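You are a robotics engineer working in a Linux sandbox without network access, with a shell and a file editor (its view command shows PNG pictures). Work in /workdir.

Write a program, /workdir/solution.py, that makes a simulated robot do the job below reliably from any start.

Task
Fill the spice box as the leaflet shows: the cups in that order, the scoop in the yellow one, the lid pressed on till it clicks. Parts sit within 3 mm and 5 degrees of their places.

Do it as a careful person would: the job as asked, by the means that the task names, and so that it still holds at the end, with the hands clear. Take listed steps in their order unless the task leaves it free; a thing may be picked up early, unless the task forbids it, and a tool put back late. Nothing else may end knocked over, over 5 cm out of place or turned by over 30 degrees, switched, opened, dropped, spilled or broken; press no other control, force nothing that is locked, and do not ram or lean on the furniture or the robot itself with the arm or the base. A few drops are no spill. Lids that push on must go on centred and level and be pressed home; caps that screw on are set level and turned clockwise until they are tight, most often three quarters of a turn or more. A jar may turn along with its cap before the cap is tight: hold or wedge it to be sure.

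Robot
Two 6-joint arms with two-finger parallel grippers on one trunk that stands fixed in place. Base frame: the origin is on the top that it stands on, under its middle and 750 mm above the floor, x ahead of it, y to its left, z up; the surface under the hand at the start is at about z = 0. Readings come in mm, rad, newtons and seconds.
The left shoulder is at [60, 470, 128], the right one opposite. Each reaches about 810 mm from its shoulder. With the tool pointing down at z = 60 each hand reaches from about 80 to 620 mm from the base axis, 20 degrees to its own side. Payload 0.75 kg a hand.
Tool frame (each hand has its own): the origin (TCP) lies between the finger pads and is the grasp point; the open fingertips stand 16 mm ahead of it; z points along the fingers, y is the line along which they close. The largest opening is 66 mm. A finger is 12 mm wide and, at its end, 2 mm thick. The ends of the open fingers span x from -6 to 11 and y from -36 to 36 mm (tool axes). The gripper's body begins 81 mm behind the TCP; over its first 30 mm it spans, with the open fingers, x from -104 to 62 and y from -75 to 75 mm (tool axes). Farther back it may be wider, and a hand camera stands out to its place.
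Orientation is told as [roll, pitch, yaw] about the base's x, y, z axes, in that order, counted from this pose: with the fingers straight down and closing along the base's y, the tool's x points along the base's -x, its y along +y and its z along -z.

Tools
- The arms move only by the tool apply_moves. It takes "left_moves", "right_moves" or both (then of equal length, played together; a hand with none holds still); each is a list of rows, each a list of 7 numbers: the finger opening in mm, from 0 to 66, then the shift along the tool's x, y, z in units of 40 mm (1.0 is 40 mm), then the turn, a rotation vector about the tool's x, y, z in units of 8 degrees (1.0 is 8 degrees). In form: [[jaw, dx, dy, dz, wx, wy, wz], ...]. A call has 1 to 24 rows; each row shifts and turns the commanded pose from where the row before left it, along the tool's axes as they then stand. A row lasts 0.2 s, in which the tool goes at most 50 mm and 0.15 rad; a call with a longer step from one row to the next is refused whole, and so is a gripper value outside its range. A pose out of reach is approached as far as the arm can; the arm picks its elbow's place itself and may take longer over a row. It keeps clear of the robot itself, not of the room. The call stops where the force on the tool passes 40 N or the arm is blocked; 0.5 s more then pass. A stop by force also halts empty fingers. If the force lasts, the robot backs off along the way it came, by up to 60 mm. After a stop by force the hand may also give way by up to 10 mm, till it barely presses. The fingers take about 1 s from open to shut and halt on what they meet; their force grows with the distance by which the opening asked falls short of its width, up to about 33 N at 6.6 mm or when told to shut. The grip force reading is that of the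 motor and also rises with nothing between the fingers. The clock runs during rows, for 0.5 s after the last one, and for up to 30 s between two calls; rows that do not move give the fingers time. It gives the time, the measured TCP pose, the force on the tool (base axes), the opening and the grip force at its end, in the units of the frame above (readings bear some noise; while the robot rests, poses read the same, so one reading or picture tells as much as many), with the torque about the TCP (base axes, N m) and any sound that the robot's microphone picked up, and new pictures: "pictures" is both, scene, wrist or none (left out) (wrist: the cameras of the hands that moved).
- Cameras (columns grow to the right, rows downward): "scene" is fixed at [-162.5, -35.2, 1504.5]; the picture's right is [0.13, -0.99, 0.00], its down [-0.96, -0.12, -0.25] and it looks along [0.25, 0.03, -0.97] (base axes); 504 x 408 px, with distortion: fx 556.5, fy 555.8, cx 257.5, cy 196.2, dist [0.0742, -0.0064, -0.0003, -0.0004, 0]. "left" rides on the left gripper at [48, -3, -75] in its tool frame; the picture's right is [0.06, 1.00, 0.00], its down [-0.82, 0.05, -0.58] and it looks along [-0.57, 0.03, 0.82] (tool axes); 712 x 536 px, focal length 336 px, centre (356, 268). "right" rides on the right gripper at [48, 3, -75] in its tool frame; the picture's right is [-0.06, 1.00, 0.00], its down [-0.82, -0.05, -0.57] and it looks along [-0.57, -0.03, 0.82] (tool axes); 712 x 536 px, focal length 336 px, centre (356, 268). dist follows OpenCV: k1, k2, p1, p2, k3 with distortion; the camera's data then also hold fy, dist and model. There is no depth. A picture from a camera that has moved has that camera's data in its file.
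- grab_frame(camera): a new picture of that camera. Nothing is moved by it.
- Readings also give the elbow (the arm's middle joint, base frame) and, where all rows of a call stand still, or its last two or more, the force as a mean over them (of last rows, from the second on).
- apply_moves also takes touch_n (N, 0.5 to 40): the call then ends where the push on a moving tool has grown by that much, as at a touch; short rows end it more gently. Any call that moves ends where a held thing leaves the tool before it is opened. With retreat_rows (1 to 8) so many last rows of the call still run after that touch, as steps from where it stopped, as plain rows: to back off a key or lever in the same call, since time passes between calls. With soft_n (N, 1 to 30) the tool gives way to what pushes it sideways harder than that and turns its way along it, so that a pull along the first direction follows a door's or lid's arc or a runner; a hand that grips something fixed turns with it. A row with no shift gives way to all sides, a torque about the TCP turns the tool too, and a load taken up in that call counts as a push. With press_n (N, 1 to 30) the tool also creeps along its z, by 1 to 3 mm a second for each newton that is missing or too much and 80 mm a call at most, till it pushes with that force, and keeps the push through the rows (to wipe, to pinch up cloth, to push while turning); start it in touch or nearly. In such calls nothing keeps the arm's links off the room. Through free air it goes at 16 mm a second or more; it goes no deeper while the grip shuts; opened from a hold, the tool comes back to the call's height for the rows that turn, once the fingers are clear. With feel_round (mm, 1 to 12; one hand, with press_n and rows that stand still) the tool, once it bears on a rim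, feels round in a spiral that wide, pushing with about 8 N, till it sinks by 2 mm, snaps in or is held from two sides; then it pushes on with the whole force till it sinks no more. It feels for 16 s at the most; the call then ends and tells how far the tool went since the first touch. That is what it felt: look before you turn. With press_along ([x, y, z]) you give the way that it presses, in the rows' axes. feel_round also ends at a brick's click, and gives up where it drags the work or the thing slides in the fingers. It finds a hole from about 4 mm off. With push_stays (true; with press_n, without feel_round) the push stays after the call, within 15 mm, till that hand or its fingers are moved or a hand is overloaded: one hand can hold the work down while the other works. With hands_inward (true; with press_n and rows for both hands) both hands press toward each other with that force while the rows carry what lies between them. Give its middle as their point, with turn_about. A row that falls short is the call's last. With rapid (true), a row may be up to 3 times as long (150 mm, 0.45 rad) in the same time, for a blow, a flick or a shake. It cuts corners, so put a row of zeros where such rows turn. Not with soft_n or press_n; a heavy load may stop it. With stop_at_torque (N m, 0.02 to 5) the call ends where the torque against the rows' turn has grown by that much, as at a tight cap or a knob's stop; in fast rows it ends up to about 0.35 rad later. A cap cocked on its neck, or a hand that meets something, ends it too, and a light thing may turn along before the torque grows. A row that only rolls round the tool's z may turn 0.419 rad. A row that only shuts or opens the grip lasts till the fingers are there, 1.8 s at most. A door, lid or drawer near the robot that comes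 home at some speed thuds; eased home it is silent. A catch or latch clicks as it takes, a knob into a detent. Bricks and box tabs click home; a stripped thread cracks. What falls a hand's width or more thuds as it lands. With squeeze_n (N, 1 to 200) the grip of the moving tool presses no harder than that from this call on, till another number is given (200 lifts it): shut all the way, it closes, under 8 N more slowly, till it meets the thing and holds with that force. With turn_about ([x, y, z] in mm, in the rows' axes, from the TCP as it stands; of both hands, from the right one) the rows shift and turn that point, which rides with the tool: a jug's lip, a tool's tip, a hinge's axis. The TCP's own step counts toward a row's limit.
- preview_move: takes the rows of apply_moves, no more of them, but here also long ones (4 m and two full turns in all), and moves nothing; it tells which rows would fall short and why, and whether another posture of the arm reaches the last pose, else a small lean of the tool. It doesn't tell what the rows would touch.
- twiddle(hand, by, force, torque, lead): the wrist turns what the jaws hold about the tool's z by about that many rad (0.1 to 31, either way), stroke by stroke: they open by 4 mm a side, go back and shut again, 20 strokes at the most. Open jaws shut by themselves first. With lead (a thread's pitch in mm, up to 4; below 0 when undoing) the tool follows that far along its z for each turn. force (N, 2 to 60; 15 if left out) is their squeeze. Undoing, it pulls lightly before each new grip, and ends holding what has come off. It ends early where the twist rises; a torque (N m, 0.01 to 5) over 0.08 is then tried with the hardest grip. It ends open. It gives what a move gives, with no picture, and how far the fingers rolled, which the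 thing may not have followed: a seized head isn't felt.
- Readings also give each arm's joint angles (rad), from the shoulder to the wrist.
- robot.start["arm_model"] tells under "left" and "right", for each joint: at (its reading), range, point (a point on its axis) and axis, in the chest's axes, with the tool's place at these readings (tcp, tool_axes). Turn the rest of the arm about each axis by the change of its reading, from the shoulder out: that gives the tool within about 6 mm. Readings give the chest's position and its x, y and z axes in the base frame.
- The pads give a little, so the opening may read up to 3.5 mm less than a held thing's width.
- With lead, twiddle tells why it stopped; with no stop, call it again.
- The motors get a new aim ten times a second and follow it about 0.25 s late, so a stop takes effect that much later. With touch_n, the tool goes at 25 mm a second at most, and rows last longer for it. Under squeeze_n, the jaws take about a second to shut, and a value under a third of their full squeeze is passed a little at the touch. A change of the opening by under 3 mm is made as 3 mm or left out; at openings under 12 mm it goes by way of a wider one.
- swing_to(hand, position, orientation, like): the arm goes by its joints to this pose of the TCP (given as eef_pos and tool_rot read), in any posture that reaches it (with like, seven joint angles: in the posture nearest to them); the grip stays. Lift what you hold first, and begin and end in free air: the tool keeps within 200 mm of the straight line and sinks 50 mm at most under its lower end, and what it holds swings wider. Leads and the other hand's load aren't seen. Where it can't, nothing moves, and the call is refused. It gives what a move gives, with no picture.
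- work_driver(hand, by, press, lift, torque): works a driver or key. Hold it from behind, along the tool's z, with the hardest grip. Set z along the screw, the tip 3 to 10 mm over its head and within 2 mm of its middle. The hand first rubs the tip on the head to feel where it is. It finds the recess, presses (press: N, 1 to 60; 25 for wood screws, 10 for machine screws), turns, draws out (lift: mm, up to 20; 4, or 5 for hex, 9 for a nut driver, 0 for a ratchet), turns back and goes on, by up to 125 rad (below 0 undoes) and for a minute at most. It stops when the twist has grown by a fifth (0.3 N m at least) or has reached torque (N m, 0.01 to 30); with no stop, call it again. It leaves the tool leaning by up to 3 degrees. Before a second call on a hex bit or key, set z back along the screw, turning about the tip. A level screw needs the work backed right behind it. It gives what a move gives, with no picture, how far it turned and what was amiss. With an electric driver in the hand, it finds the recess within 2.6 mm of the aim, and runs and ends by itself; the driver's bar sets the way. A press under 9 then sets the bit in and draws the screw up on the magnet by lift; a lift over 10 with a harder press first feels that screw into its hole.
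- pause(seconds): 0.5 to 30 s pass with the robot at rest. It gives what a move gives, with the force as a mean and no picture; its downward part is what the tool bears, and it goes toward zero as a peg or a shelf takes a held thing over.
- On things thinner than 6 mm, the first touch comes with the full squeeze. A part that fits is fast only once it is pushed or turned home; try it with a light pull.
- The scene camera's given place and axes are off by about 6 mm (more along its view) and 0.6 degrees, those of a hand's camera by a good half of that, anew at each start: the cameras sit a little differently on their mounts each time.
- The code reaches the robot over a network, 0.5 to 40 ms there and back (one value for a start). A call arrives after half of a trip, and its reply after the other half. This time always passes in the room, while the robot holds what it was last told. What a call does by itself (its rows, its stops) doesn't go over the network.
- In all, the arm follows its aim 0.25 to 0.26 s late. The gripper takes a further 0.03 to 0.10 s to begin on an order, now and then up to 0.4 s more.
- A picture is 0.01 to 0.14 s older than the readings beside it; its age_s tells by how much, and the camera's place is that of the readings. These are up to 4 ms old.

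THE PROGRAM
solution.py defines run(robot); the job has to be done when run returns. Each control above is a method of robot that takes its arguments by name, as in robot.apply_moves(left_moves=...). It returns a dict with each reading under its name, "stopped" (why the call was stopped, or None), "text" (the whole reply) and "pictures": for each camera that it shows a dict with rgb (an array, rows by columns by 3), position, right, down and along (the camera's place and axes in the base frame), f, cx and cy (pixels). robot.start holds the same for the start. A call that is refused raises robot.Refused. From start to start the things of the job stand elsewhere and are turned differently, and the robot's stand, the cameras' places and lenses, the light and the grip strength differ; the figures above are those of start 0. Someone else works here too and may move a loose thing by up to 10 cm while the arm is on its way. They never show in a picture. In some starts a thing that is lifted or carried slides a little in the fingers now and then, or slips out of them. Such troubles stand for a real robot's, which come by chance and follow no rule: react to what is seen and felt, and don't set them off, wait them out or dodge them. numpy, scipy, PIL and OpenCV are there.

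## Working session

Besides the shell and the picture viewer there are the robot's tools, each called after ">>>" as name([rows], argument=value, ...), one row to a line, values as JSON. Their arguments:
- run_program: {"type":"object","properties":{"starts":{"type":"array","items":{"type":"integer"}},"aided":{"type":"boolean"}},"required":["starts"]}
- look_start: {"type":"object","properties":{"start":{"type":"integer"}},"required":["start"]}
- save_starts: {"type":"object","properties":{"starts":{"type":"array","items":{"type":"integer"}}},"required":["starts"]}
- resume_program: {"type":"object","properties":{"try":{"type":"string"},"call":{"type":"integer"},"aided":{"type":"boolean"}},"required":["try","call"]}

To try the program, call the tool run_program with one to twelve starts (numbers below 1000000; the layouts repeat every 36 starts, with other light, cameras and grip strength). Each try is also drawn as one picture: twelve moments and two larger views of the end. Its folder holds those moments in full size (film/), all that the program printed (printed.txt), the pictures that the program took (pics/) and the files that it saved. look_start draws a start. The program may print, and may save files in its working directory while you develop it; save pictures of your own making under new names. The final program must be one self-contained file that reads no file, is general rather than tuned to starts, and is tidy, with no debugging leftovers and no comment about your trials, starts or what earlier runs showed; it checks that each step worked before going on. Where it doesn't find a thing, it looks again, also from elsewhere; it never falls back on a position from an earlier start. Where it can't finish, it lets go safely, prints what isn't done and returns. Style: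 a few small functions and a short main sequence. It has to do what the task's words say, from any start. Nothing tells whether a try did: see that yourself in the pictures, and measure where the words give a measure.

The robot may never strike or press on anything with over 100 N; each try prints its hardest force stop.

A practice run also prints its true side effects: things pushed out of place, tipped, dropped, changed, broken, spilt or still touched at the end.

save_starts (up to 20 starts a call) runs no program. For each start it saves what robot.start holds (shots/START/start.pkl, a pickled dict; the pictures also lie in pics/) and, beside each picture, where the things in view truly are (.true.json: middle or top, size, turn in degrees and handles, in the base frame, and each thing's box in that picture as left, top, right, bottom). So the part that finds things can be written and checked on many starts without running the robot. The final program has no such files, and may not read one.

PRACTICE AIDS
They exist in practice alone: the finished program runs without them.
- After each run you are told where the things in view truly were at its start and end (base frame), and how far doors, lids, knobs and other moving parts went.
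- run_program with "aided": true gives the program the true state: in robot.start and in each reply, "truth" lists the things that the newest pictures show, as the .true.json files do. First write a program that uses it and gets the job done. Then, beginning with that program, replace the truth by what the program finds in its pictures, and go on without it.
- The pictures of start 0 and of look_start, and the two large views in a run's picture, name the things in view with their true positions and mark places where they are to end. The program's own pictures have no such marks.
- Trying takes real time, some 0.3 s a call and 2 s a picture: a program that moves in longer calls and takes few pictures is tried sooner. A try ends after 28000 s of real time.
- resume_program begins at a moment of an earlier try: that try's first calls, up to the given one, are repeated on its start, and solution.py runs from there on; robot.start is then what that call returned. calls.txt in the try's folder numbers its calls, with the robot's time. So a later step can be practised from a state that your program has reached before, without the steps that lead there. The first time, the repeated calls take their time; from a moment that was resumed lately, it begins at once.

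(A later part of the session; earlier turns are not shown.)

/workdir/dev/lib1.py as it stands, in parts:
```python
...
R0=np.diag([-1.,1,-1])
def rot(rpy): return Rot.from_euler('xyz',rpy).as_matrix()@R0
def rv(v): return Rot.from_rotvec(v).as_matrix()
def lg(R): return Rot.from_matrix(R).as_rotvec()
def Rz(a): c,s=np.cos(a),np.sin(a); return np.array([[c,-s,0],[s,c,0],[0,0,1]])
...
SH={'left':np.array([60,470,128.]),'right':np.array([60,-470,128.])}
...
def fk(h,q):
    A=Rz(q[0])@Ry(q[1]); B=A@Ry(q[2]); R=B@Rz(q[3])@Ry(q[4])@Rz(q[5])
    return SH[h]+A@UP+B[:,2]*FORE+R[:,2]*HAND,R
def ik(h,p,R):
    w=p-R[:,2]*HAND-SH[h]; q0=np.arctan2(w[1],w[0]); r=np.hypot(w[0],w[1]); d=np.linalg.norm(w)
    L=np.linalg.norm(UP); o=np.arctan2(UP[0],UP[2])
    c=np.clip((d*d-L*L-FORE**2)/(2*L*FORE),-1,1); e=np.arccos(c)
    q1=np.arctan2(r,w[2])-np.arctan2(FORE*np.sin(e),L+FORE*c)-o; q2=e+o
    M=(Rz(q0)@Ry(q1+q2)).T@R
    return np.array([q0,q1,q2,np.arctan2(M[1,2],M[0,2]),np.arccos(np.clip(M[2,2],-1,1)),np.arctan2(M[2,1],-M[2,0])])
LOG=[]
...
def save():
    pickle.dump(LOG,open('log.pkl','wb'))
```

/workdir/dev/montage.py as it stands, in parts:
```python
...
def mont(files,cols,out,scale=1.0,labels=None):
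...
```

```bash
cd /workdir; cat > dev/b1.py <<'E'
import sys,pickle; sys.path.insert(0,'dev')
from vis1 import *; from montage import *
L=pickle.load(open('runs/007_start1/log.pkl','rb'))
ims=[r['pictures'][r['hand']]['rgb'][...,::-1] for t,r in L[1:] if r['pictures'] and t=='rand']
mont([ims[i] for i in (0,5,10,45,50,55)],3,'dev/m0.png',0.85)
L=pickle.load(open('runs/004_start1/log.pkl','rb'))
for t,r in L[1:]: print(t,r['hand'],list(r['pictures']),r['cmd'][0])
print(L[0][1].keys())
E
python3 dev/b1.py
```

```text
 right [] [ 300. -350.  250.]
leaf left ['left'] [330.  25. 200.]
leaf left ['left'] [380. 120. 200.]
leaf left ['left'] [380. -70. 200.]
leaf left ['left'] [400. -70. 130.]
leaf left ['left'] [400. 130. 130.]
box left ['left'] [300.  25. 130.]
same left [] [300.  25. 130.]
same left [] [300.  25. 130.]
cup left ['left'] [132. 183. 100.]
cup left ['left'] [117. 183.  70.]
scoop right ['right'] [ 205. -295.   85.]
scoop right ['right'] [ 205. -295.   40.]
scoop right ['right'] [ 205. -295.   40.]
scoop right [] [ 205. -295.  125.]
lid right ['right'] [ 359. -205.  118.]
lid right ['right'] [ 319. -205.   68.]
dict_keys(['stopped', 'text', 't', 'left_eef_pos', 'left_tool_rot', 'left_force', 'left_wrist_torque', 'left_finger_gap', 'left_grasp_force', 'left_joint angles', 'left_elbow', 'right_eef_pos', 'right_tool_rot', 'right_force', 'right_wrist_torque', 'right_finger_gap', 'right_grasp_force', 'right_joint angles', 'right_elbow', 'chest position', 'chest axes', 'truth', 'pictures', 'arm_model'])
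```

View /workdir/dev/m0.png

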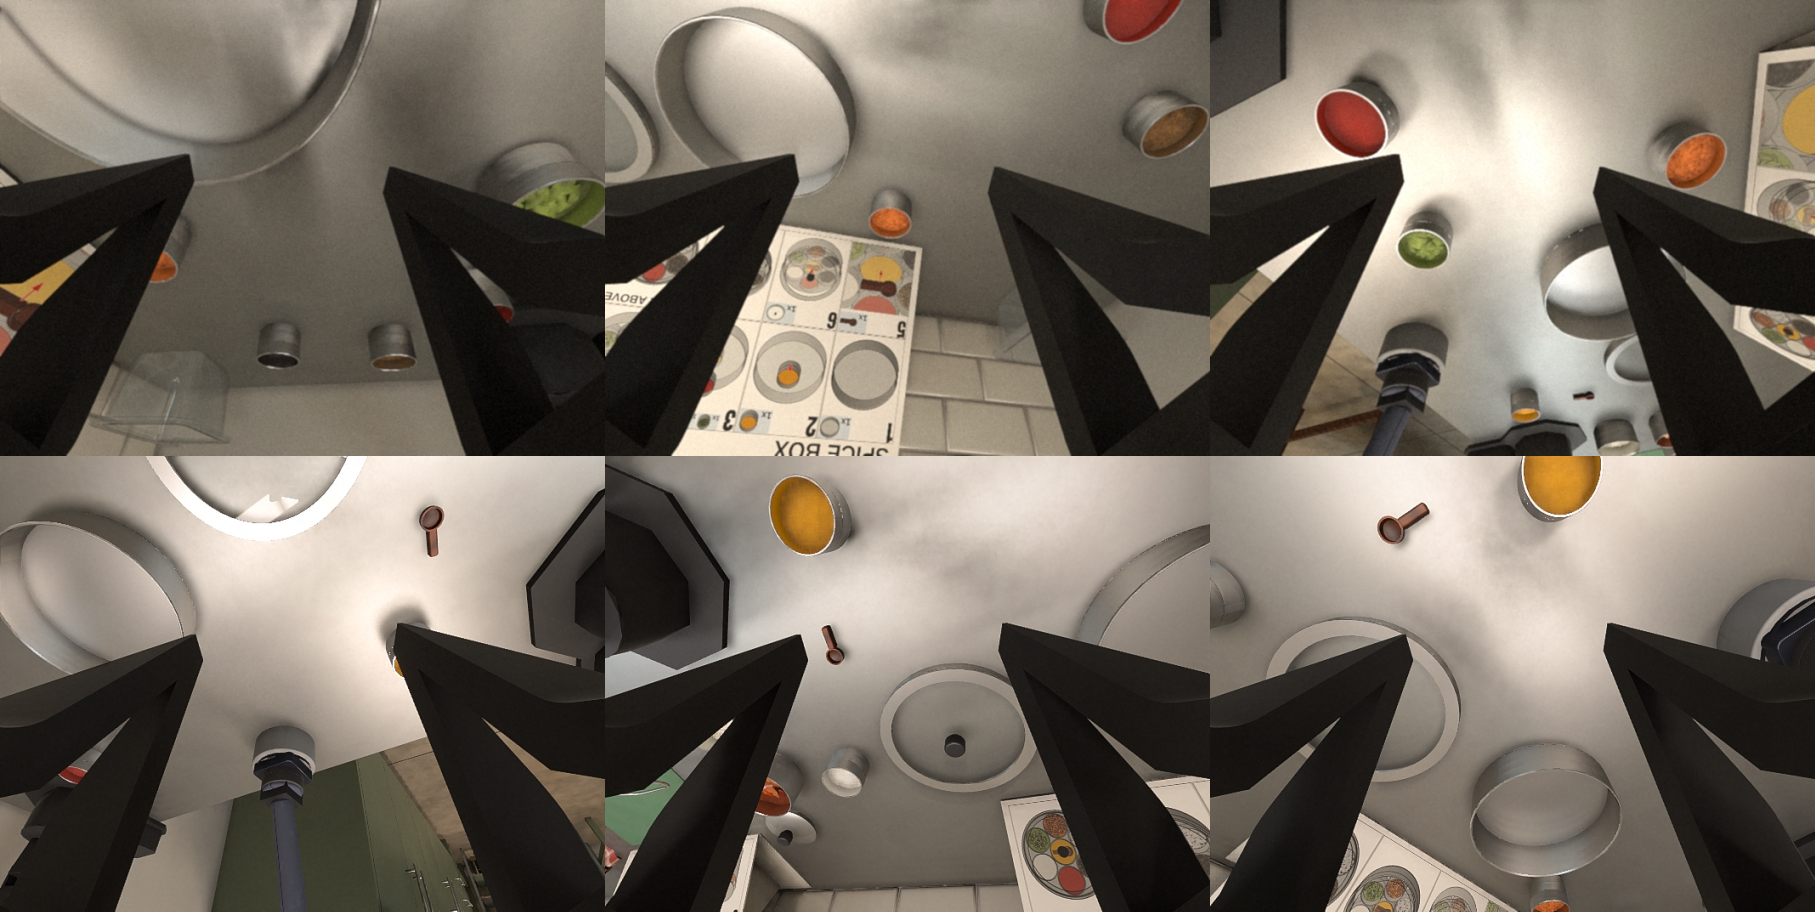

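```bash
cd /workdir; cat > dev/e5.py <<'E'
def rows_of(h,q_from,qs,jaw):
    p0,Ra=fk(h,q_from); rows=[]
    for q in qs:
        p,R=fk(h,q); rows.append([float(v) for v in (jaw,*(Ra.T@(p-p0)/40),*(np.degrees(lg(Ra.T@R))/8))]); p0,Ra=p,R
    return rows
class A:
    def __init__(s,r,h): s.r=r; s.h=h; s.D=[]
    def swing(s,p,yaw):
        s.last=s.r.swing_to(hand=s.h,position=list(map(float,p)),orientation=[0,0,float(yaw)],like=s.r.start[s.h+'_joint angles']); s.u=ik(s.h,np.array(p,float),rot([0,0,yaw]))
    def read(s):
        return np.array(s.last[s.h+'_eef_pos']),rot(s.last[s.h+'_tool_rot'])
    def q(s): return ik(s.h,*s.read())
    def play(s,qs,tag,goal,**kw):
        q0=s.q()
        s.last=s.r.apply_moves(**{s.h+'_moves':rows_of(s.h,s.u,qs,66)},**kw); s.u=qs[-1]
        s.D.append(dict(tag=tag,qs=np.array(qs),q0=q0,q=s.q(),goal=goal,err=s.read()[0]-fk(s.h,goal)[0],t=s.last['t'],F=s.last[s.h+'_force'],ja=s.last[s.h+'_joint angles']))
def run(robot):
    rng=np.random.default_rng(int(robot.start['left_eef_pos'][0]*10))
    R=A(robot,'right'); t=robot.start['t']; R.swing([350,-400,250],0); print(R.last['text'],R.last['t']-t)
    a=A(robot,'left'); h='left'
    a.swing([300,100,220],0); print(a.last['t'],a.read()[0]); a.swing([300,100,222],0); print(a.last['t'],a.read()[0])
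    print(robot.preview_move(left_moves=[[66,0,0,0,0,0,0]]))
    for k in range(10):
        p=np.array([310+rng.uniform(-50,50),rng.uniform(-25,100),130.]); yaw=rng.uniform(-1.5,.5); Rt=rot([0,0,yaw])
        Q=lambda dz: ik(h,p+[0,0,dz],Rt)
        a.swing(p+[0,0,60],yaw)
        a.play([Q(z) for z in np.linspace(60,0,7)[1:]],'down',Q(0))
        g=Q(0)
        if k%2==0:
            for rep in range(3):
                amp=np.array([8,30,14,14,14,14])*1e-3
                b=0 if rep==0 else b+(g-a.q())
                a.play([g+b+amp*f*(-1)**i for i,f in enumerate(np.linspace(1,0,13))],'dither',g)
        else:
            D=np.array([4,14,7,7,7,7])*1e-3
            for rep in range(5):
                e=g-a.q(); on=abs(e)>1e-3; q0=a.q()
                a.play([g+np.sign(e)*D*on]*2+[g],'pulse',g)
                e2=g-a.q(); D=np.where(on,D+0.7*np.sign(e)*e2,D).clip(.002,.03)
        off=a.u-g
        a.play([Q(z)+off for z in np.linspace(0,-15,4)[1:]],'down2',Q(-15))
        a.play([Q(z)+off for z in np.linspace(-15,-30,4)[1:]],'down3',Q(-30))
        a.play([Q(z)+off for z in np.linspace(-30,60,5)[1:]],'up',Q(60))
    pickle.dump(a.D,open('log.pkl','wb'))
E
cat dev/lib1.py dev/e5.py > solution.py
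```

```text
(no output)
```

>>> run_program(starts=[1,2,14], aided=true)

```text
start 1: the program crashed; ended at 62 s after 41 calls; force stops 0; side effects: none; picture: runs/008_start1/film.png
truly, at the start (base frame, mm): turmeric cup middle [96.0, -241.0, 20.0], turned -155.0 degrees; chilli cup middle [148.0, 317.0, 20.0], turned 1.0 degrees; salt cup middle [372.0, -365.0, 20.0], turned 90.0 degrees; cardamom cup middle [132.0, 183.0, 20.0], turned 6.0 degrees; lentil cup middle [414.0, 173.0, 20.0], turned 117.0 degrees; mustard cup middle [372.0, 393.0, 20.0], turned 96.0 degrees; cumin cup middle [230.0, 422.0, 20.0], turned 95.0 degrees; spice scoop middle [205.0, -295.0, 5.0], turned 169.0 degrees; spice box lid middle [359.0, -205.0, 18.0], turned -102.0 degrees; spice box middle [310.0, 25.0, 23.0], turned -90.0 degrees; spice box leaflet middle [584.0, 25.0, 133.0], turned -90.0 degrees; rice tin middle [231.0, -490.0, 23.0], turned -90.0 degrees; stew tin middle [361.0, -500.0, 23.0], turned -90.0 degrees
truly, at the end (base frame, mm): turmeric cup middle [96.0, -241.0, 20.0], turned -155.0 degrees; chilli cup middle [148.0, 317.0, 20.0], turned 1.0 degrees; salt cup middle [372.0, -365.0, 20.0], turned 90.0 degrees; cardamom cup middle [132.0, 183.0, 20.0], turned 6.0 degrees; lentil cup middle [414.0, 173.0, 20.0], turned 117.0 degrees; mustard cup middle [372.0, 393.0, 20.0], turned 96.0 degrees; cumin cup middle [230.0, 422.0, 20.0], turned 95.0 degrees; spice scoop middle [205.0, -295.0, 5.0], turned 169.0 degrees; spice box lid middle [359.0, -205.0, 18.0], turned -102.0 degrees; spice box middle [310.0, 25.0, 23.0], turned -90.0 degrees; stew tin middle [361.0, -500.0, 23.0], turned -90.0 degrees; rice tin middle [231.0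, -490.0, 23.0], turned -90.0 degrees; spice box leaflet middle [584.0, 25.0, 133.0], turned -90.0 degrees; tiffin lid middle [483.0, -555.0, 18.0], turned -90.0 degrees; dal tin middle [376.0, -630.0, 23.0], turned -90.0 degrees; tiffin carrier middle [237.0, -630.0, 70.0], turned -90.0 degrees
 'tilt': 0, 'foot_top_z': [0.0, 40.0]}, {'name': 'lentil cup', 'centre': [414.0, 173.0, 20.0], 'size': [56.0, 56.0, 40.0], 'yaw': 117.0, 'tilt': 0, 'foot_top_z': [0.0, 40.0]}, {'name': 'mustard cup', 'centre': [372.0, 393.0, 20.0], 'size': [56.0, 56.0, 40.0], 'yaw': 96.0, 'tilt': 0, 'foot_top_z': [0.0, 40.0]}, {'name': 'cumin cup', 'centre': [230.0, 422.0, 20.0], 'size': [56.0, 56.0, 40.0], 'yaw': 95.0, 'tilt': 0, 'foot_top_z': [0.0, 40.0]}, {'name': 'spice scoop', 'centre': [205.0, -295.0, 5.0], 'size': [44.0, 20.0, 10.0], 'yaw': 169.0, 'tilt': 0, 'foot_top_z': [0.0, 11.0]}, {'name': 'spice box lid', 'centre': [359.0, -205.0, 18.0], 'size': [185.0, 185.0, 36.0], 'yaw': -102.0, 'tilt': 0, 'foot_top_z': [0.0, 36.0]}, {'name': 'spice box', 'centre': [310.0, 25.0, 23.0], 'size': [178.0, 178.0, 46.0], 'yaw': -90.0, 'tilt': 0, 'foot_top_z': [0.0, 46.0]}, {'name': 'stew tin', 'centre': [361.0, -500.0, 23.0], 'size': [96.0, 96.0, 46.0], 'yaw': -90.0, 'tilt': 0, 'foot_top_z': [0.0, 46.0]}, {'name': 'rice tin', 'centre': [231.0, -490.0, 23.0], 'size': [96.0, 96.0, 46.0], 'yaw': -90.0, 'tilt': 0, 'foot_top_z': [0.0, 46.0]}, {'name': 'spice box leaflet', 'centre': [584.0, 25.0, 133.0], 'size': [420.0, 193.0, 265.0], 'yaw': -90.0, 'tilt': 0, 'foot_top_z': [0.0, 265.0]}, {'name': 'dal tin', 'centre': [376.0, -630.0, 23.0], 'size': [96.0, 96.0, 46.0], 'yaw': -90.0, 'tilt': 0, 'foot_top_z': [0.0, 46.0]}, {'name': 'tiffin carrier', 'centre': [237.0, -630.0, 70.0], 'size': [113.0, 117.0, 140.0],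 'yaw': -90.0, 'tilt': 0, 'foot_top_z': [0.0, 140.0]}], 'pictures': {}}
Traceback (most recent call last):
  File "solution.py", line 82, in run
    a.swing(p+[0,0,60],yaw)
    ~~~~~~~^^^^^^^^^^^^^^^^
  File "solution.py", line 65, in swing
    s.last=s.r.swing_to(hand=s.h,position=list(map(float,p)),orientation=[0,0,float(yaw)],like=s.r.start[s.h+'_joint angles']); s.u=ik(s.h,np.array(p,float),rot([0,0,yaw]))
           ~~~~~~~~~~~~^^^^^^^^^^^^^^^^^^^^^^^^^^^^^^^^^^^^^^^^^^^^^^^^^^^^^^^^^^^^^^^^^^^^^^^^^^^^^^^^^^^^^^^^^^^^^^^^^^^^^^^
Refused: it found no way there; nothing moved

start 2: the program ran to its end; ended at 146 s after 94 calls; force stops 0; side effects: none; picture: runs/008_start2/film.png
truly, at the start (base frame, mm): turmeric cup middle [146.0, 79.0, 20.0], turned -169.0 degrees; chilli cup middle [31.0, 259.0, 20.0], turned 179.0 degrees; salt cup middle [83.0, -259.0, 20.0], turned 42.0 degrees; cardamom cup middle [154.0, -56.0, 20.0], turned 115.0 degrees; lentil cup middle [124.0, 182.0, 20.0], turned -121.0 degrees; mustard cup middle [295.0, 223.0, 20.0], turned -33.0 degrees; cumin cup middle [406.0, 361.0, 20.0], turned -152.0 degrees; spice scoop middle [89.0, -140.0, 5.0], turned 2.0 degrees; spice box lid middle [360.0, -187.0, 18.0], turned -93.0 degrees; spice box middle [310.0, 25.0, 23.0], turned -90.0 degrees; pan lid middle [570.0, 485.0, 106.0], turned -94.0 degrees; spice box leaflet middle [584.0, 25.0, 133.0], turned -90.0 degrees; clear tub middle [570.0, 485.0, 50.0], turned -94.0 degrees
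truly, at the end (base frame, mm): turmeric cup middle [146.0, 79.0, 20.0], turned -169.0 degrees; chilli cup middle [31.0, 259.0, 20.0], turned 179.0 degrees; salt cup middle [83.0, -259.0, 20.0], turned 42.0 degrees; cardamom cup middle [154.0, -56.0, 20.0], turned 115.0 degrees; lentil cup middle [124.0, 182.0, 20.0], turned -121.0 degrees; mustard cup middle [295.0, 223.0, 20.0], turned -33.0 degrees; cumin cup middle [406.0, 361.0, 20.0], turned -152.0 degrees; spice scoop middle [89.0, -140.0, 5.0], turned 2.0 degrees; spice box lid middle [360.0, -187.0, 18.0], turned -93.0 degrees; spice box middle [310.0, 25.0, 23.0], turned -90.0 degrees; stew tin middle [361.0, -500.0, 23.0], turned -90.0 degrees; rice tin middle [231.0, -490.0, 23.0], turned -90.0 degrees; tiffin lid middle [483.0, -555.0, 18.0], turned -90.0 degrees; spice box leaflet middle [584.0, 25.0, 133.0], turned -90.0 degrees; dal tin middle [376.0, -630.0, 23.0], turned -90.0 degrees; tiffin carrier middle [237.0, -630.0, 70.0], turned -90.0 degrees

right_elbow: [68.0, -467.9, 433.8]
chest position: [0.1, -0.2, 127.9]
chest axes: [[1.0, -0.0001, 0.0], [0.0001, 1.0, 0.0], [0.0, 0.0, 1.0]] 1.7
2.9 [299.8 102.7 214.1]
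3.6 [300.  102.1 215.9]
{'stopped': None, 'text': 'every row is in reach', 'every row is in reach': '', 'truth': [{'name': 'turmeric cup', 'centre': [146.0, 79.0, 20.0], 'size': [56.0, 56.0, 40.0], 'yaw': -169.0, 'tilt': 0, 'foot_top_z': [0.0, 40.0]}, {'name': 'chilli cup', 'centre': [31.0, 259.0, 20.0], 'size': [56.0, 56.0, 40.0], 'yaw': 179.0, 'tilt': 0, 'foot_top_z': [0.0, 40.0]}, {'name': 'salt cup', 'centre': [83.0, -259.0, 20.0], 'size': [56.0, 56.0, 40.0], 'yaw': 42.0, 'tilt': 0, 'foot_top_z': [0.0, 40.0]}, {'name': 'cardamom cup', 'centre': [154.0, -56.0, 20.0], 'size': [56.0, 56.0, 40.0], 'yaw': 115.0, 'tilt': 0, 'foot_top_z': [0.0, 40.0]}, {'name': 'lentil cup', 'centre': [124.0, 182.0, 20.0], 'size': [56.0, 56.0, 40.0], 'yaw': -121.0, 'tilt': 0, 'foot_top_z': [0.0, 40.0]}, {'name': 'mustard cup', 'centre': [295.0, 223.0, 20.0], 'size': [56.0, 56.0, 40.0], 'yaw': -33.0, 'tilt': 0, 'foot_top_z': [0.0, 40.0]}, {'name': 'cumin cup', 'centre': [406.0, 361.0, 20.0], 'size': [56.0, 56.0, 40.0], 'yaw': -152.0, 'tilt': 0, 'foot_top_z': [0.0, 40.0]}, {'name': 'spice scoop', 'centre': [89.0, -140.0, 5.0], 'size': [44.0, 20.0, 10.0], 'yaw': 2.0, 'tilt': 0, 'foot_top_z': [0.0, 11.0]}, {'name': 'spice box lid', 'centre': [360.0, -187.0, 18.0], 'size': [185.0, 185.0, 36.0], 'yaw': -93.0, 'tilt': 0, 'foot_top_z': [0.0, 36.0]}, {'name': 'spice box', 'centre': [310.0, 25.0, 23.0], 'size': [178.0, 178.0, 46.0], 'yaw': -90.0, 'tilt': 0, 'foot_top_z': [0.0, 46.0]}, {'name': 'stew tin', 'centre': [361.0, -500.0, 23.0], 'size': [96.0, 96.0, 46.0], 'yaw': -90.0, 'tilt': 0, 'foot_top_z': [0.0, 46.0]}, {'name': 'rice tin', 'centre': [231.0, -490.0, 23.0], 'size': [96.0, 96.0, 46.0], 'yaw': -90.0, 'tilt': 0, 'foot_top_z': [0.0, 46.0]}, {'name': 'tiffin lid', 'centre': [483.0, -555.0, 18.0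], 'size': [96.0, 96.0, 35.0], 'yaw': -90.0, 'tilt': 0, 'foot_top_z': [0.0, 35.0]}, {'name': 'spice box leaflet', 'centre': [584.0, 25.0, 133.0], 'size': [420.0, 193.0, 265.0], 'yaw': -90.0, 'tilt': 0, 'foot_top_z': [0.0, 265.0]}, {'name': 'dal tin', 'centre': [376.0, -630.0, 23.0], 'size': [96.0, 96.0, 46.0], 'yaw': -90.0, 'tilt': 0, 'foot_top_z': [0.0, 46.0]}, {'name': 'tiffin carrier', 'centre': [237.0, -630.0, 70.0], 'size': [113.0, 117.0, 140.0], 'yaw': -90.0, 'tilt': 0, 'foot_top_z': [0.0, 140.0]}], 'pictures': {}}

start 14: the program crashed; ended at 32 s after 23 calls; force stops 0; side effects: none; picture: runs/008_start14/film.png
truly, at the start (base frame, mm): turmeric cup middle [398.0, -348.0, 20.0], turned 180.0 degrees; chilli cup middle [275.0, 312.0, 20.0], turned -178.0 degrees; salt cup middle [116.0, -59.0, 20.0], turned -6.0 degrees; cardamom cup middle [225.0, -126.0, 20.0], turned -169.0 degrees; lentil cup middle [432.0, 252.0, 20.0], turned -19.0 degrees; mustard cup middle [159.0, 124.0, 20.0], turned -12.0 degrees; cumin cup middle [252.0, 202.0, 20.0], turned 84.0 degrees; spice scoop middle [147.0, -252.0, 5.0], turned 6.0 degrees; spice box lid middle [385.0, -210.0, 18.0], turned -90.0 degrees; spice box middle [310.0, 25.0, 23.0], turned -90.0 degrees; spice box leaflet middle [584.0, 25.0, 133.0], turned -90.0 degrees; stew tin middle [361.0, -500.0, 23.0], turned -90.0 degrees; rice tin middle [231.0, -490.0, 23.0], turned -90.0 degrees; tiffin lid middle [483.0, -555.0, 18.0], turned -90.0 degrees
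truly, at the end (base frame, mm): turmeric cup middle [398.0, -348.0, 20.0], turned 180.0 degrees; chilli cup middle [275.0, 312.0, 20.0], turned -178.0 degrees; salt cup middle [116.0, -59.0, 20.0], turned -6.0 degrees; cardamom cup middle [225.0, -126.0, 20.0], turned -169.0 degrees; lentil cup middle [432.0, 252.0, 20.0], turned -19.0 degrees; mustard cup middle [159.0, 124.0, 20.0], turned -12.0 degrees; cumin cup middle [252.0, 202.0, 20.0], turned 84.0 degrees; spice scoop middle [147.0, -252.0, 5.0], turned 6.0 degrees; spice box lid middle [385.0, -210.0, 18.0], turned -90.0 degrees; spice box middle [310.0, 25.0, 23.0], turned -90.0 degrees; stew tin middle [361.0, -500.0, 23.0], turned -90.0 degrees; rice tin middle [231.0, -490.0, 23.0], turned -90.0 degrees; spice box leaflet middle [584.0, 25.0, 133.0], turned -90.0 degrees; tiffin lid middle [483.0, -555.0, 18.0], turned -90.0 degrees; dal tin middle [376.0, -630.0, 23.0], turned -90.0 degrees; tiffin carrier middle [237.0, -630.0, 70.0], turned -90.0 degrees
, 'tilt': 0, 'foot_top_z': [0.0, 40.0]}, {'name': 'mustard cup', 'centre': [159.0, 124.0, 20.0], 'size': [56.0, 56.0, 40.0], 'yaw': -12.0, 'tilt': 0, 'foot_top_z': [0.0, 40.0]}, {'name': 'cumin cup', 'centre': [252.0, 202.0, 20.0], 'size': [56.0, 56.0, 40.0], 'yaw': 84.0, 'tilt': 0, 'foot_top_z': [0.0, 40.0]}, {'name': 'spice scoop', 'centre': [147.0, -252.0, 5.0], 'size': [44.0, 20.0, 10.0], 'yaw': 6.0, 'tilt': 0, 'foot_top_z': [0.0, 11.0]}, {'name': 'spice box lid', 'centre': [385.0, -210.0, 18.0], 'size': [185.0, 185.0, 36.0], 'yaw': -90.0, 'tilt': 0, 'foot_top_z': [0.0, 36.0]}, {'name': 'spice box', 'centre': [310.0, 25.0, 23.0], 'size': [178.0, 178.0, 46.0], 'yaw': -90.0, 'tilt': 0, 'foot_top_z': [0.0, 46.0]}, {'name': 'stew tin', 'centre': [361.0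, -500.0, 23.0], 'size': [96.0, 96.0, 46.0], 'yaw': -90.0, 'tilt': 0, 'foot_top_z': [0.0, 46.0]}, {'name': 'rice tin', 'centre': [231.0, -490.0, 23.0], 'size': [96.0, 96.0, 46.0], 'yaw': -90.0, 'tilt': 0, 'foot_top_z': [0.0, 46.0]}, {'name': 'spice box leaflet', 'centre': [584.0, 25.0, 133.0], 'size': [420.0, 193.0, 265.0], 'yaw': -90.0, 'tilt': 0, 'foot_top_z': [0.0, 265.0]}, {'name': 'tiffin lid', 'centre': [483.0, -555.0, 18.0], 'size': [96.0, 96.0, 35.0], 'yaw': -90.0, 'tilt': 0, 'foot_top_z': [0.0, 35.0]}, {'name': 'dal tin', 'centre': [376.0, -630.0, 23.0], 'size': [96.0, 96.0, 46.0], 'yaw': -90.0, 'tilt': 0, 'foot_top_z': [0.0, 46.0]}, {'name': 'tiffin carrier', 'centre': [237.0, -630.0, 70.0], 'size': [113.0, 117.0, 140.0], 'yaw': -90.0, 'tilt': 0, 'foot_top_z': [0.0, 140.0]}], 'pictures': {}}
Traceback (most recent call last):
  File "solution.py", line 82, in run
    a.swing(p+[0,0,60],yaw)
    ~~~~~~~^^^^^^^^^^^^^^^^
  File "solution.py", line 65, in swing
    s.last=s.r.swing_to(hand=s.h,position=list(map(float,p)),orientation=[0,0,float(yaw)],like=s.r.start[s.h+'_joint angles']); s.u=ik(s.h,np.array(p,float),rot([0,0,yaw]))
           ~~~~~~~~~~~~^^^^^^^^^^^^^^^^^^^^^^^^^^^^^^^^^^^^^^^^^^^^^^^^^^^^^^^^^^^^^^^^^^^^^^^^^^^^^^^^^^^^^^^^^^^^^^^^^^^^^^^
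Refused: it found no way there; nothing moved
```

```bash
cd /workdir; cat > dev/b2.py <<'E'
import sys,pickle; sys.path.insert(0,'dev')
from lib1 import *
D=pickle.load(open(sys.argv[1],'rb'))
for d in D:
    g=d['goal']; e=Rz(-g[0])@d['err']
    print('%-7s'%d['tag'],'r,t,z',e.round(1),'eq',((d['q']-g)*1e3).round(0).astype(int),'u',((d['qs'][0]-g)*1e3).round(0).astype(int) if d['tag']=='pulse' else '', 'reach %d'%np.hypot(*(fk('left',g)[0]-SH['left'])[:2]) if d['tag']=='down' else '')
E
python3 dev/b2.py runs/008_start2/log.pkl | head -64; tail -3 runs/008_start1/calls.txt | cut -c1-300;  tail -3 runs/008_start14/calls.txt | cut -c1-300
```

```text
down    r,t,z [-0.2 -0.1 -1.3] eq [ 1  6 -5 -3  7  3] u  reach 474
dither  r,t,z [ -1.3  -0.2 -10.6] eq [-1 19  5  0  0  1] u  
dither  r,t,z [-0.1  0.6 -7. ] eq [ 2 15  0 -1  1  2] u  
dither  r,t,z [-0.  -1.2  1.3] eq [-2 -4  2 -1 -2 -4] u  
down2   r,t,z [ 1.4 -0.7  8.8] eq [ -1 -12 -10  -2   6  -3] u  
down3   r,t,z [ 2.3 -0.7 15.1] eq [ -2 -24 -13   2   8  -5] u  
up      r,t,z [-1.4  0.1 -8.3] eq [  0   5  20   0 -11  -4] u  
down    r,t,z [ 0.1 -0.9 -2.4] eq [-3  9 -5  1  6 -3] u  reach 430
pulse   r,t,z [-1.5 -0.5 -5.9] eq [ 1 10  6 -4 -1  2] u [  4 -14   7  -7  -7   7] 
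pulse   r,t,z [-2.6  0.1 -5.9] eq [-1  9  7  2  4 -4] u [  0 -21  -3   4   6  -6] 
pulse   r,t,z [-0.7 -0.4 -4.3] eq [-1  9  2  0  1 -1] u [  0 -27  -8  -3  -4   3] 
pulse   r,t,z [-0.3 -0.2 -4.1] eq [ 0 10  0  0  2  0] u [  0 -30  -9   0   0   0] 
pulse   r,t,z [-0.7  0.1 -5.4] eq [ 0  8  6  1 -5  0] u [  0 -30   0   0  -4   0] 
down2   r,t,z [ 0.  -0.2 -0.3] eq [-1  3 -3  1  4 -1] u  
down3   r,t,z [-0.8 -0.2 -0.8] eq [-1  1  2  1  1  1] u  
up      r,t,z [ -0.6   0.8 -21.7] eq [ 1 38 19  1 -8  0] u  
down    r,t,z [-0.8 -0.3 -2. ] eq [-1  3  2  2  2  4] u  reach 477
dither  r,t,z [ -1.2  -0.8 -10.8] eq [-2 17  8  2 -5 -1] u  
dither  r,t,z [-1.6  0.5 -7.5] eq [ 3 15  1 -3  6  2] u  
dither  r,t,z [-0.1  0.5  0.7] eq [ 1 -3  2  1 -2  0] u  
down2   r,t,z [2.4 0.4 9.9] eq [  0 -11 -15   1   8   0] u  
down3   r,t,z [ 2.9  0.4 14.8] eq [  0 -23 -13   1   6   0] u  
up      r,t,z [ 0.3  1.  -7. ] eq [ 1  9  9  1 -7  0] u  
down    r,t,z [-0.2  0.9 -5.8] eq [ 2 15 -6  0  7 -5] u  reach 508
pulse   r,t,z [-0.5 -0.1 -8.3] eq [ 0 14  3  0 -1  2] u [ -4 -14   7   0  -7   7] 
pulse   r,t,z [-0.9  0.  -8.2] eq [ 0 15  3  1  1  2] u [  0 -24  -5   0   6  -6] 
pulse   r,t,z [-0.7 -0.1 -8.1] eq [ 0 15  2  0  1  0] u [  0 -30  -7   0  -5  -7] 
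pulse   r,t,z [-0.6 -0.1 -7.9] eq [ 0 15  1  0  2  1] u [  0 -30  -8   0   0   0] 
pulse   r,t,z [-0.1 -0.1 -7.8] eq [ 0 15  1  0 -1  1] u [  0 -30  -9   0  -6   0] 
down2   r,t,z [-0.7  0.1 -5.3] eq [ 0  8  4  0 -2  2] u  
down3   r,t,z [-0.9 -0.1 -1.5] eq [0 1 4 0 0 1] u  
up      r,t,z [ -1.7   0.3 -13. ] eq [  1   7  33  -1 -17   1] u  
down    r,t,z [ -0.4  -0.7 -24.8] eq [-1 48 -3  0  3 -1] u  reach 533
dither  r,t,z [ -1.2   0.6 -24.3] eq [ 1 40 11  1 -7  4] u  
dither  r,t,z [-1.2 -0.2  0.6] eq [-1 -3  4  1  2 -5] u  
dither  r,t,z [ 0.5 -0.5  3.6] eq [ 0 -4 -6 -3  3  3] u  
down2   r,t,z [ 1.2 -0.5  5.4] eq [  0  -4 -11  -2   6   3] u  
down3   r,t,z [ 1.  -0.5  7.2] eq [ 0 -9 -9 -3  5  3] u  
up      r,t,z [-2.9  0.6 16.7] eq [  2 -37  11  -3  -5   2] u  
down    r,t,z [ -0.9   1.1 -22.6] eq [ 2 43  1  1  1  5] u  reach 519
pulse   r,t,z [ -0.8  -0.2 -20. ] eq [-1 36  4  0 -2 -3] u [ -4 -14  -7  -7  -7  -7] 
pulse   r,t,z [ -1.   -0.4 -11.2] eq [-1 21  0  0  4  4] u [  0 -30 -10   0   5   5] 
pulse   r,t,z [ -0.7   0.6 -11.3] eq [ 1 21  1  0  2  2] u [  4 -30   0   0  -2  -2] 
pulse   r,t,z [  0.2  -0.7 -11.2] eq [-1 21  2 -1 -3 -1] u [ -3 -30 -10   0  -4  -4] 
pulse   r,t,z [ -1.   -0.2 -14.1] eq [-1 21 12  0 -8 -1] u [  0 -30 -11   7   2   0] 
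down2   r,t,z [ -1.3  -0.2 -10.4] eq [-1 15  9  1 -5 -1] u  
down3   r,t,z [-0.8 -0.2 -5.5] eq [-1 10  1  1  1 -1] u  
up      r,t,z [-0.7 -0.1 -7.7] eq [ 0  7 13  1 -5 -2] u  
down    r,t,z [ -1.   -0.5 -18.2] eq [-1 34  2 -1  2  0] u  reach 518
dither  r,t,z [ -1.5  -0.1 -19.2] eq [ 0 34  5 -1  1  0] u  
dither  r,t,z [ 0.4  1.2 -2. ] eq [ 2  5 -2  0  0  2] u  
dither  r,t,z [-0.6 -1.  -1.1] eq [-2 -1  5  1 -2  0] u  
down2   r,t,z [-0.  -1.2  3.6] eq [-3 -6 -2  2  3  1] u  
down3   r,t,z [ 1.5 -1.5 10.2] eq [ -4 -14 -10   2   6  -1] u  
up      r,t,z [-3.3 -1.   2.9] eq [ -3 -24  33   2 -15  -1] u  
down    r,t,z [  0.2   0.4 -13. ] eq [ 1 31 -7  0  7  4] u  reach 479
pulse   r,t,z [ -1.4   0.2 -17.8] eq [ 0 30 12  0 -9 -4] u [  0 -14   7   0  -7  -7] 
pulse   r,t,z [-2.3 -0.1 -9.5] eq [ 0 14  9 -1  0  0] u [  0 -30  -2   0   2   4] 
pulse   r,t,z [-1.3  0.8 -8.3] eq [ 2 14  6 -1  0  2] u [  0 -30  -9   0   0   0] 
pulse   r,t,z [-0.8  0.2 -8. ] eq [ 1 14  4 -1 -1  1] u [ -4 -30 -13   0   0  -4] 
pulse   r,t,z [ 0.7  0.7 -6.9] eq [ 1 13  2  1 -6  1] u [  0 -30 -15   7   2   0] 
down2   r,t,z [-0.9  0.7 -1.9] eq [ 1  4 -1  1  5  1] u  
down3   r,t,z [-0.1  0.8 -1.1] eq [ 1  7 -9  1 11  1] u  
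up      r,t,z [ -1.    1.  -25.4] eq [ 2 40 20  0 -5  2] u  
38 59.0 s apply_moves
39 60.1 s apply_moves
40 61.5 s apply_moves
20 29.0 s apply_moves
21 30.2 s apply_moves
22 31.6 s apply_moves
```

```bash
cd /workdir; cat > dev/arm.py <<'E'
class Arm:
    def __init__(s,robot,h):
        s.r,s.h=robot,h; s.cal=np.zeros(15); s.jaw=66; s.last=robot.start; s.aim=s.q()
        s.lag=np.array([[3,0,5,4,6,4],[-3,-25,-15,-4,-6,-4]])*1e-3
    def q(s): return ik(s.h,np.array(s.last[s.h+'_eef_pos']),rot(s.last[s.h+'_tool_rot']))
    def pose(s,q=None):
        p,R=fk(s.h,(s.q() if q is None else q)+s.cal[:6]); return p+s.cal[6:9],R
    def solve(s,p,R): return ik(s.h,p-s.cal[6:9],R)-s.cal[:6]
    def follow(s,qs,tag='',still=0,learn=True,**kw):
        q0=q=s.q(); u=s.aim; rows=[]; way=np.zeros(6)
        for g in qs:
            d=np.where(abs(g-q)>8e-4,np.sign(g-q),0); way=np.where(d,d,way); q=np.where(d,g,q)
            v=np.where(d>0,g+s.lag[0],np.where(d<0,g+s.lag[1],u))
            (p0,Ra),(p1,Rb)=fk(s.h,u),fk(s.h,v); w=lg(Ra.T@Rb)
            n=int(max(np.linalg.norm(p1-p0)/49,np.linalg.norm(w)/.148))+1
            rows+=[[float(x) for x in (s.jaw,*((Ra@rv(w*i/n)).T@(p1-p0)/n/40),*np.degrees(w/n/8))] for i in range(n)]
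            u=v
        rows+=[[s.jaw,0,0,0,0,0,0]]*still
        pic=kw.pop('pictures',None)
        while rows:
            a=dict(kw); a[s.h+'_moves']=rows[:24]; rows=rows[24:]
            if pic and not rows: a['pictures']=pic
            s.last=s.r.apply_moves(**a)
            if s.last['stopped']: break
        s.aim=u; q1=s.q()
        if learn:
            for j in range(6):
                k=int(way[j]<0)
                if way[j] and (abs(q1[j]-q0[j])>1.5e-3 or (u[j]-q1[j]-s.lag[k,j])*way[j]>0): s.lag[k,j]=u[j]-q1[j]
        e=s.pose()[0]-s.pose(qs[-1])[0] if len(qs) else np.zeros(3)
        note=[f'{k}: {v}' for k,v in s.last.items() if not k.startswith(('left_','right_','chest')) and k not in('text','truth','pictures','t','arm_model') and v is not None and 'allow' not in k]
        print('%.0f'%s.last['t'],s.h[0],tag,s.pose()[0].round(1),'e',(Rz(-q1[0])@e).round(1),'F',s.last[s.h+'_force'],'gap',s.last[s.h+'_finger_gap'],s.last[s.h+'_grasp_force'],(s.lag[:,1:3]*1e3).round().ravel(),*note,file=OUT,flush=True)
        LOG.append((tag,dict(s.last,hand=s.h,true=s.pose())))
    def move(s,p,R,step=30,**kw):
        p0,Ra=s.pose(); p=np.array(p,float); qa,qb=s.q(),s.solve(p,R)
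        n=int(max(np.linalg.norm(p-p0)/step,abs(qb-qa).max()/.14))+1
        ya=qa[0]-qa[5]; qs=[]
        for f in np.arange(1,n+1)/n:
            g=qa+(qb-qa)*f; qs.append(s.solve(p0+(p-p0)*f,s.pose(g)[1]))
        s.follow(qs,**kw)
    def settle(s,p,R,tol=(.6,1.5),tries=5,**kw):
        for _ in range(tries):
            e=s.pose()[0]-p
            if np.hypot(*e[:2])<tol[0] and abs(e[2])<tol[1]: break
            s.follow([s.solve(p,R)],tag='settle',**kw)
    def grip(s,jaw,**kw):
        s.jaw=jaw; s.follow([],still=3,tag='grip',**kw)
    def look(s,tag):
        r=s.r.grab_frame(camera=s.h); s.last=dict(s.last,**r); LOG.append((tag,dict(s.last,hand=s.h,true=s.pose())))
    def sync(s):
        p,R=fk(s.h,s.aim); s.last=s.r.swing_to(hand=s.h,position=p.tolist(),orientation=Rot.from_matrix(R@R0).as_euler('xyz').tolist(),like=s.last[s.h+'_joint angles'])
OUT=open('out.txt','w')
E
cat > dev/e6.py <<'E'
CAL={(1,'left'):([-1.6,.6,-.5,5,-.6,-4.9],[-3.1,4.1,-.2],[-.3,-.1,-.1],[-3.6,-4.9,-1.1]),(1,'right'):([-.5,0,.2,2.3,1.4,1.4],[-.6,2.2,3.1],[-.1,0,0],[7.4,-3.7,-1.2]),
(14,'left'):([-.4,.1,-.1,1.5,.1,-.3],[3.8,-.8,-1.6],[0,0,0],[-1.4,.1,.1]),(14,'right'):([.2,-.2,-.2,-1.2,-.6,-.8],[.5,-2.8,0],[.1,-.1,0],[-5.5,1.7,-.8])}
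def tr(a,*names):
    for t in a.last.get('truth',[]):
        if any(n in t['name'] for n in names): print('   T',t['name'],t['centre'],t['yaw'],t['tilt'],file=OUT)
def Y(d): return rot([0,0,np.radians(d)])
def run(robot):
  try:
    T={t['name']:t for t in robot.start['truth']}; C=lambda n,z: np.r_[T[n]['centre'][:2],z]
    st=1 if T['turmeric cup']['centre'][0]<100 else 14
    L,R=Arm(robot,'left'),Arm(robot,'right')
    for a in(L,R):
        c=CAL[st,a.h]; a.cal=np.r_[np.radians(c[0]),c[3],c[1],np.radians(c[2])]; a.sync()
    L.move([380,400,200],Y(0),tag='park')
    B=C('spice box',0)
    def cup(a,n,ang,yp,yq,sq):
        a.move(C(n,110),Y(yp),tag='over'); a.settle(C(n,110),Y(yp),(1.5,3)); a.look('over '+n); tr(a,n)
        a.move(C(n,62),Y(yp),step=12,tag='near'); a.settle(C(n,62),Y(yp),(1,3))
        a.move(C(n,44),Y(yp),step=8,tag='down'); a.settle(C(n,44),Y(yp),(1.5,2)); a.look('pre '+n)
        a.grip(0,squeeze_n=sq); a.look('gripped '+n); z=a.pose()[0][2]; tr(a,n)
        a.move(C(n,z+70),Y(yp),step=15,tag='lift'); a.look('lifted '+n); tr(a,n)
        P=B+(0 if ang is None else 57.3*np.array([np.cos(np.radians(ang)),np.sin(np.radians(ang)),0]))
        a.move(P+[0,0,z+70],Y(yq),tag='carry'); a.look('carried '+n); tr(a,n)
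        a.move(P+[0,0,z+54],Y(yq),step=8,tag='hover'); a.settle(P+[0,0,z+54],Y(yq),(.5,2.5)); a.look('hover '+n); tr(a,n)
        a.move(P+[0,0,z+25],Y(yq),step=6,tag='enter',learn=False); a.look('enter '+n); tr(a,n)
        a.move(P+[0,0,z-3],Y(yq),step=6,tag='seat',learn=False); a.look('seat '+n); tr(a,n)
        a.grip(60,squeeze_n=200); a.look('open '+n); tr(a,n)
        a.move(P+[0,0,z+70],Y(yq),step=10,tag='up'); a.grip(66); a.look('up '+n); tr(a,'cup','box')
    cup(R,'turmeric cup',None,20,60,12)
    cup(R,'cardamom cup' if st==14 else 'salt cup',-120,20,60,8)
    cup(R,'salt cup',-60,20,120,20) if st==14 else None
    R.move([330,-350,200],Y(0),tag='park')
    cup(L,'cumin cup',60,-40,-120,12)
    cup(L,'mustard cup',120,-40,-60,33)
    L.move([380,400,200],Y(0),tag='park')
    a=R; n='spice scoop'; y=T[n]['yaw']; d=np.array([np.cos(np.radians(y)),np.sin(np.radians(y)),0]); yp=y if abs(y)<90 else y-180; G=lambda z: C(n,z)+6*d
    a.move(G(110),Y(yp),tag='over'); a.grip(30); a.look('over scoop')
    a.move(G(45),Y(yp),step=12,tag='near'); a.settle(G(45),Y(yp),(1,3)); a.look('near scoop')
    a.move(G(18),Y(yp),step=6,tag='down'); a.settle(G(18),Y(yp),(1.5,1)); a.look('pre scoop')
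    a.grip(0,squeeze_n=12); a.look('gripped scoop'); tr(a,n); z=a.pose()[0][2]
    a.move(G(100),Y(yp),step=15,tag='lift'); a.look('lifted scoop'); tr(a,n)
    yq=yp-90-y; yq=(yq+180)%360-180; P=B+[0,-6,0]
    a.move(P+[0,0,100],Y(yq),tag='carry'); a.move(P+[0,0,z+50],Y(yq),step=8); a.settle(P+[0,0,z+50],Y(yq)); a.look('hover scoop'); tr(a,n)
    a.move(P+[0,0,z+24],Y(yq),step=5,tag='seat',learn=False); a.look('seat scoop'); tr(a,n)
    a.grip(20,squeeze_n=200); a.move(P+[0,0,110],Y(yq),step=10,tag='up'); a.grip(66); a.look('up scoop'); tr(a,n,'turm')
    n='spice box lid'; yp=30
    a.move(C(n,110),Y(yp),tag='over'); a.look('over lid'); a.grip(45)
    a.move(C(n,62),Y(yp),step=12,tag='near'); a.settle(C(n,62),Y(yp),(1,3))
    a.move(C(n,39),Y(yp),step=6,tag='down'); a.settle(C(n,39),Y(yp),(1.5,1.5)); a.look('pre lid')
    a.grip(0); a.look('gripped lid'); tr(a,n); z=a.pose()[0][2]
    a.move(C(n,z+75),Y(yp),step=15,tag='lift'); a.look('lifted lid'); tr(a,n)
    a.move(B+[0,0,z+75],Y(60),tag='carry'); a.look('carried lid'); tr(a,n)
    a.move(B+[0,0,z+54],Y(60),step=8,tag='hover'); a.settle(B+[0,0,z+54],Y(60),(.5,2.5)); a.look('hover lid'); tr(a,n)
    a.move(B+[0,0,z+30],Y(60),step=5,tag='seat',learn=False); a.look('seat lid'); tr(a,n)
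    for f in (8,16,28):
        a.follow([],still=10,tag='press',press_n=f,learn=False); a.look('press lid'); tr(a,'box')
    a.grip(50); a.move(B+[0,0,140],Y(60),step=15,tag='up',learn=False); a.grip(66); a.look('end'); tr(a,'cup','spice')
  finally: save()
E
cat dev/lib1.py dev/arm.py dev/e6.py > solution.py
```

```text
(no output)
```

>>> run_program(starts=[1,14], aided=true)

```text
start 1: the program ran to its end; ended at 175 s after 178 calls; force stops 1, the hardest at 40 N; side effects: none; picture: runs/009_start1/film.png
truly, at the start (base frame, mm): turmeric cup middle [96.0, -241.0, 20.0], turned -155.0 degrees; chilli cup middle [148.0, 317.0, 20.0], turned 1.0 degrees; salt cup middle [372.0, -365.0, 20.0], turned 90.0 degrees; cardamom cup middle [132.0, 183.0, 20.0], turned 6.0 degrees; lentil cup middle [414.0, 173.0, 20.0], turned 117.0 degrees; mustard cup middle [372.0, 393.0, 20.0], turned 96.0 degrees; cumin cup middle [230.0, 422.0, 20.0], turned 95.0 degrees; spice scoop middle [205.0, -295.0, 5.0], turned 169.0 degrees; spice box lid middle [359.0, -205.0, 18.0], turned -102.0 degrees; spice box middle [310.0, 25.0, 23.0], turned -90.0 degrees; spice box leaflet middle [584.0, 25.0, 133.0], turned -90.0 degrees; rice tin middle [231.0, -490.0, 23.0], turned -90.0 degrees; stew tin middle [361.0, -500.0, 23.0], turned -90.0 degrees
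truly, at the end (base frame, mm): turmeric cup middle [313.0, 29.0, 24.0], turned -117.0 degrees; chilli cup middle [148.0, 317.0, 20.0], turned 1.0 degrees; salt cup middle [282.0, -18.0, 24.0], turned 131.0 degrees; cardamom cup middle [132.0, 183.0, 20.0], turned 6.0 degrees; lentil cup middle [414.0, 173.0, 20.0], turned 117.0 degrees; mustard cup middle [283.0, 77.0, 24.0], turned 75.0 degrees; cumin cup middle [344.0, 78.0, 24.0], turned 13.0 degrees; spice scoop middle [309.0, 31.0, 36.0], turned -91.0 degrees; spice box lid middle [312.0, 30.0, 52.0], turned -72.0 degrees; spice box middle [312.0, 30.0, 23.0], turned -90.0 degrees; pan lid middle [570.0, 485.0, 106.0], turned -94.0 degrees; clear tub middle [570.0, 485.0, 50.0], turned -94.0 degrees; spice box leaflet middle [584.0, 25.0, 133.0], turned -90.0 degrees

start 14: the program ran to its end; ended at 213 s after 213 calls; force stops 0; side effects: none; picture: runs/009_start14/film.png
truly, at the start (base frame, mm): turmeric cup middle [398.0, -348.0, 20.0], turned 180.0 degrees; chilli cup middle [275.0, 312.0, 20.0], turned -178.0 degrees; salt cup middle [116.0, -59.0, 20.0], turned -6.0 degrees; cardamom cup middle [225.0, -126.0, 20.0], turned -169.0 degrees; lentil cup middle [432.0, 252.0, 20.0], turned -19.0 degrees; mustard cup middle [159.0, 124.0, 20.0], turned -12.0 degrees; cumin cup middle [252.0, 202.0, 20.0], turned 84.0 degrees; spice scoop middle [147.0, -252.0, 5.0], turned 6.0 degrees; spice box lid middle [385.0, -210.0, 18.0], turned -90.0 degrees; spice box middle [310.0, 25.0, 23.0], turned -90.0 degrees; spice box leaflet middle [584.0, 25.0, 133.0], turned -90.0 degrees; stew tin middle [361.0, -500.0, 23.0], turned -90.0 degrees; rice tin middle [231.0, -490.0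, 23.0], turned -90.0 degrees; tiffin lid middle [483.0, -555.0, 18.0], turned -90.0 degrees
truly, at the end (base frame, mm): turmeric cup middle [396.0, -348.0, 20.0], turned 178.0 degrees; chilli cup middle [275.0, 312.0, 20.0], turned -178.0 degrees; salt cup middle [120.0, -67.0, 20.0], turned -11.0 degrees; cardamom cup middle [280.0, -20.0, 24.0], turned -134.0 degrees; lentil cup middle [432.0, 252.0, 20.0], turned -19.0 degrees; mustard cup middle [285.0, 76.0, 24.0], turned -32.0 degrees; cumin cup middle [345.0, 76.0, 24.0], turned 4.0 degrees; spice scoop middle [312.0, 30.0, 9.0], turned -91.0 degrees; spice box lid middle [313.0, 28.0, 52.0], turned -60.0 degrees; spice box middle [313.0, 28.0, 23.0], turned -90.0 degrees; pan lid middle [570.0, 485.0, 106.0], turned -94.0 degrees; clear tub middle [570.0, 485.0, 50.0], turned -94.0 degrees; spice box leaflet middle [584.0, 25.0, 133.0], turned -90.0 degrees
```

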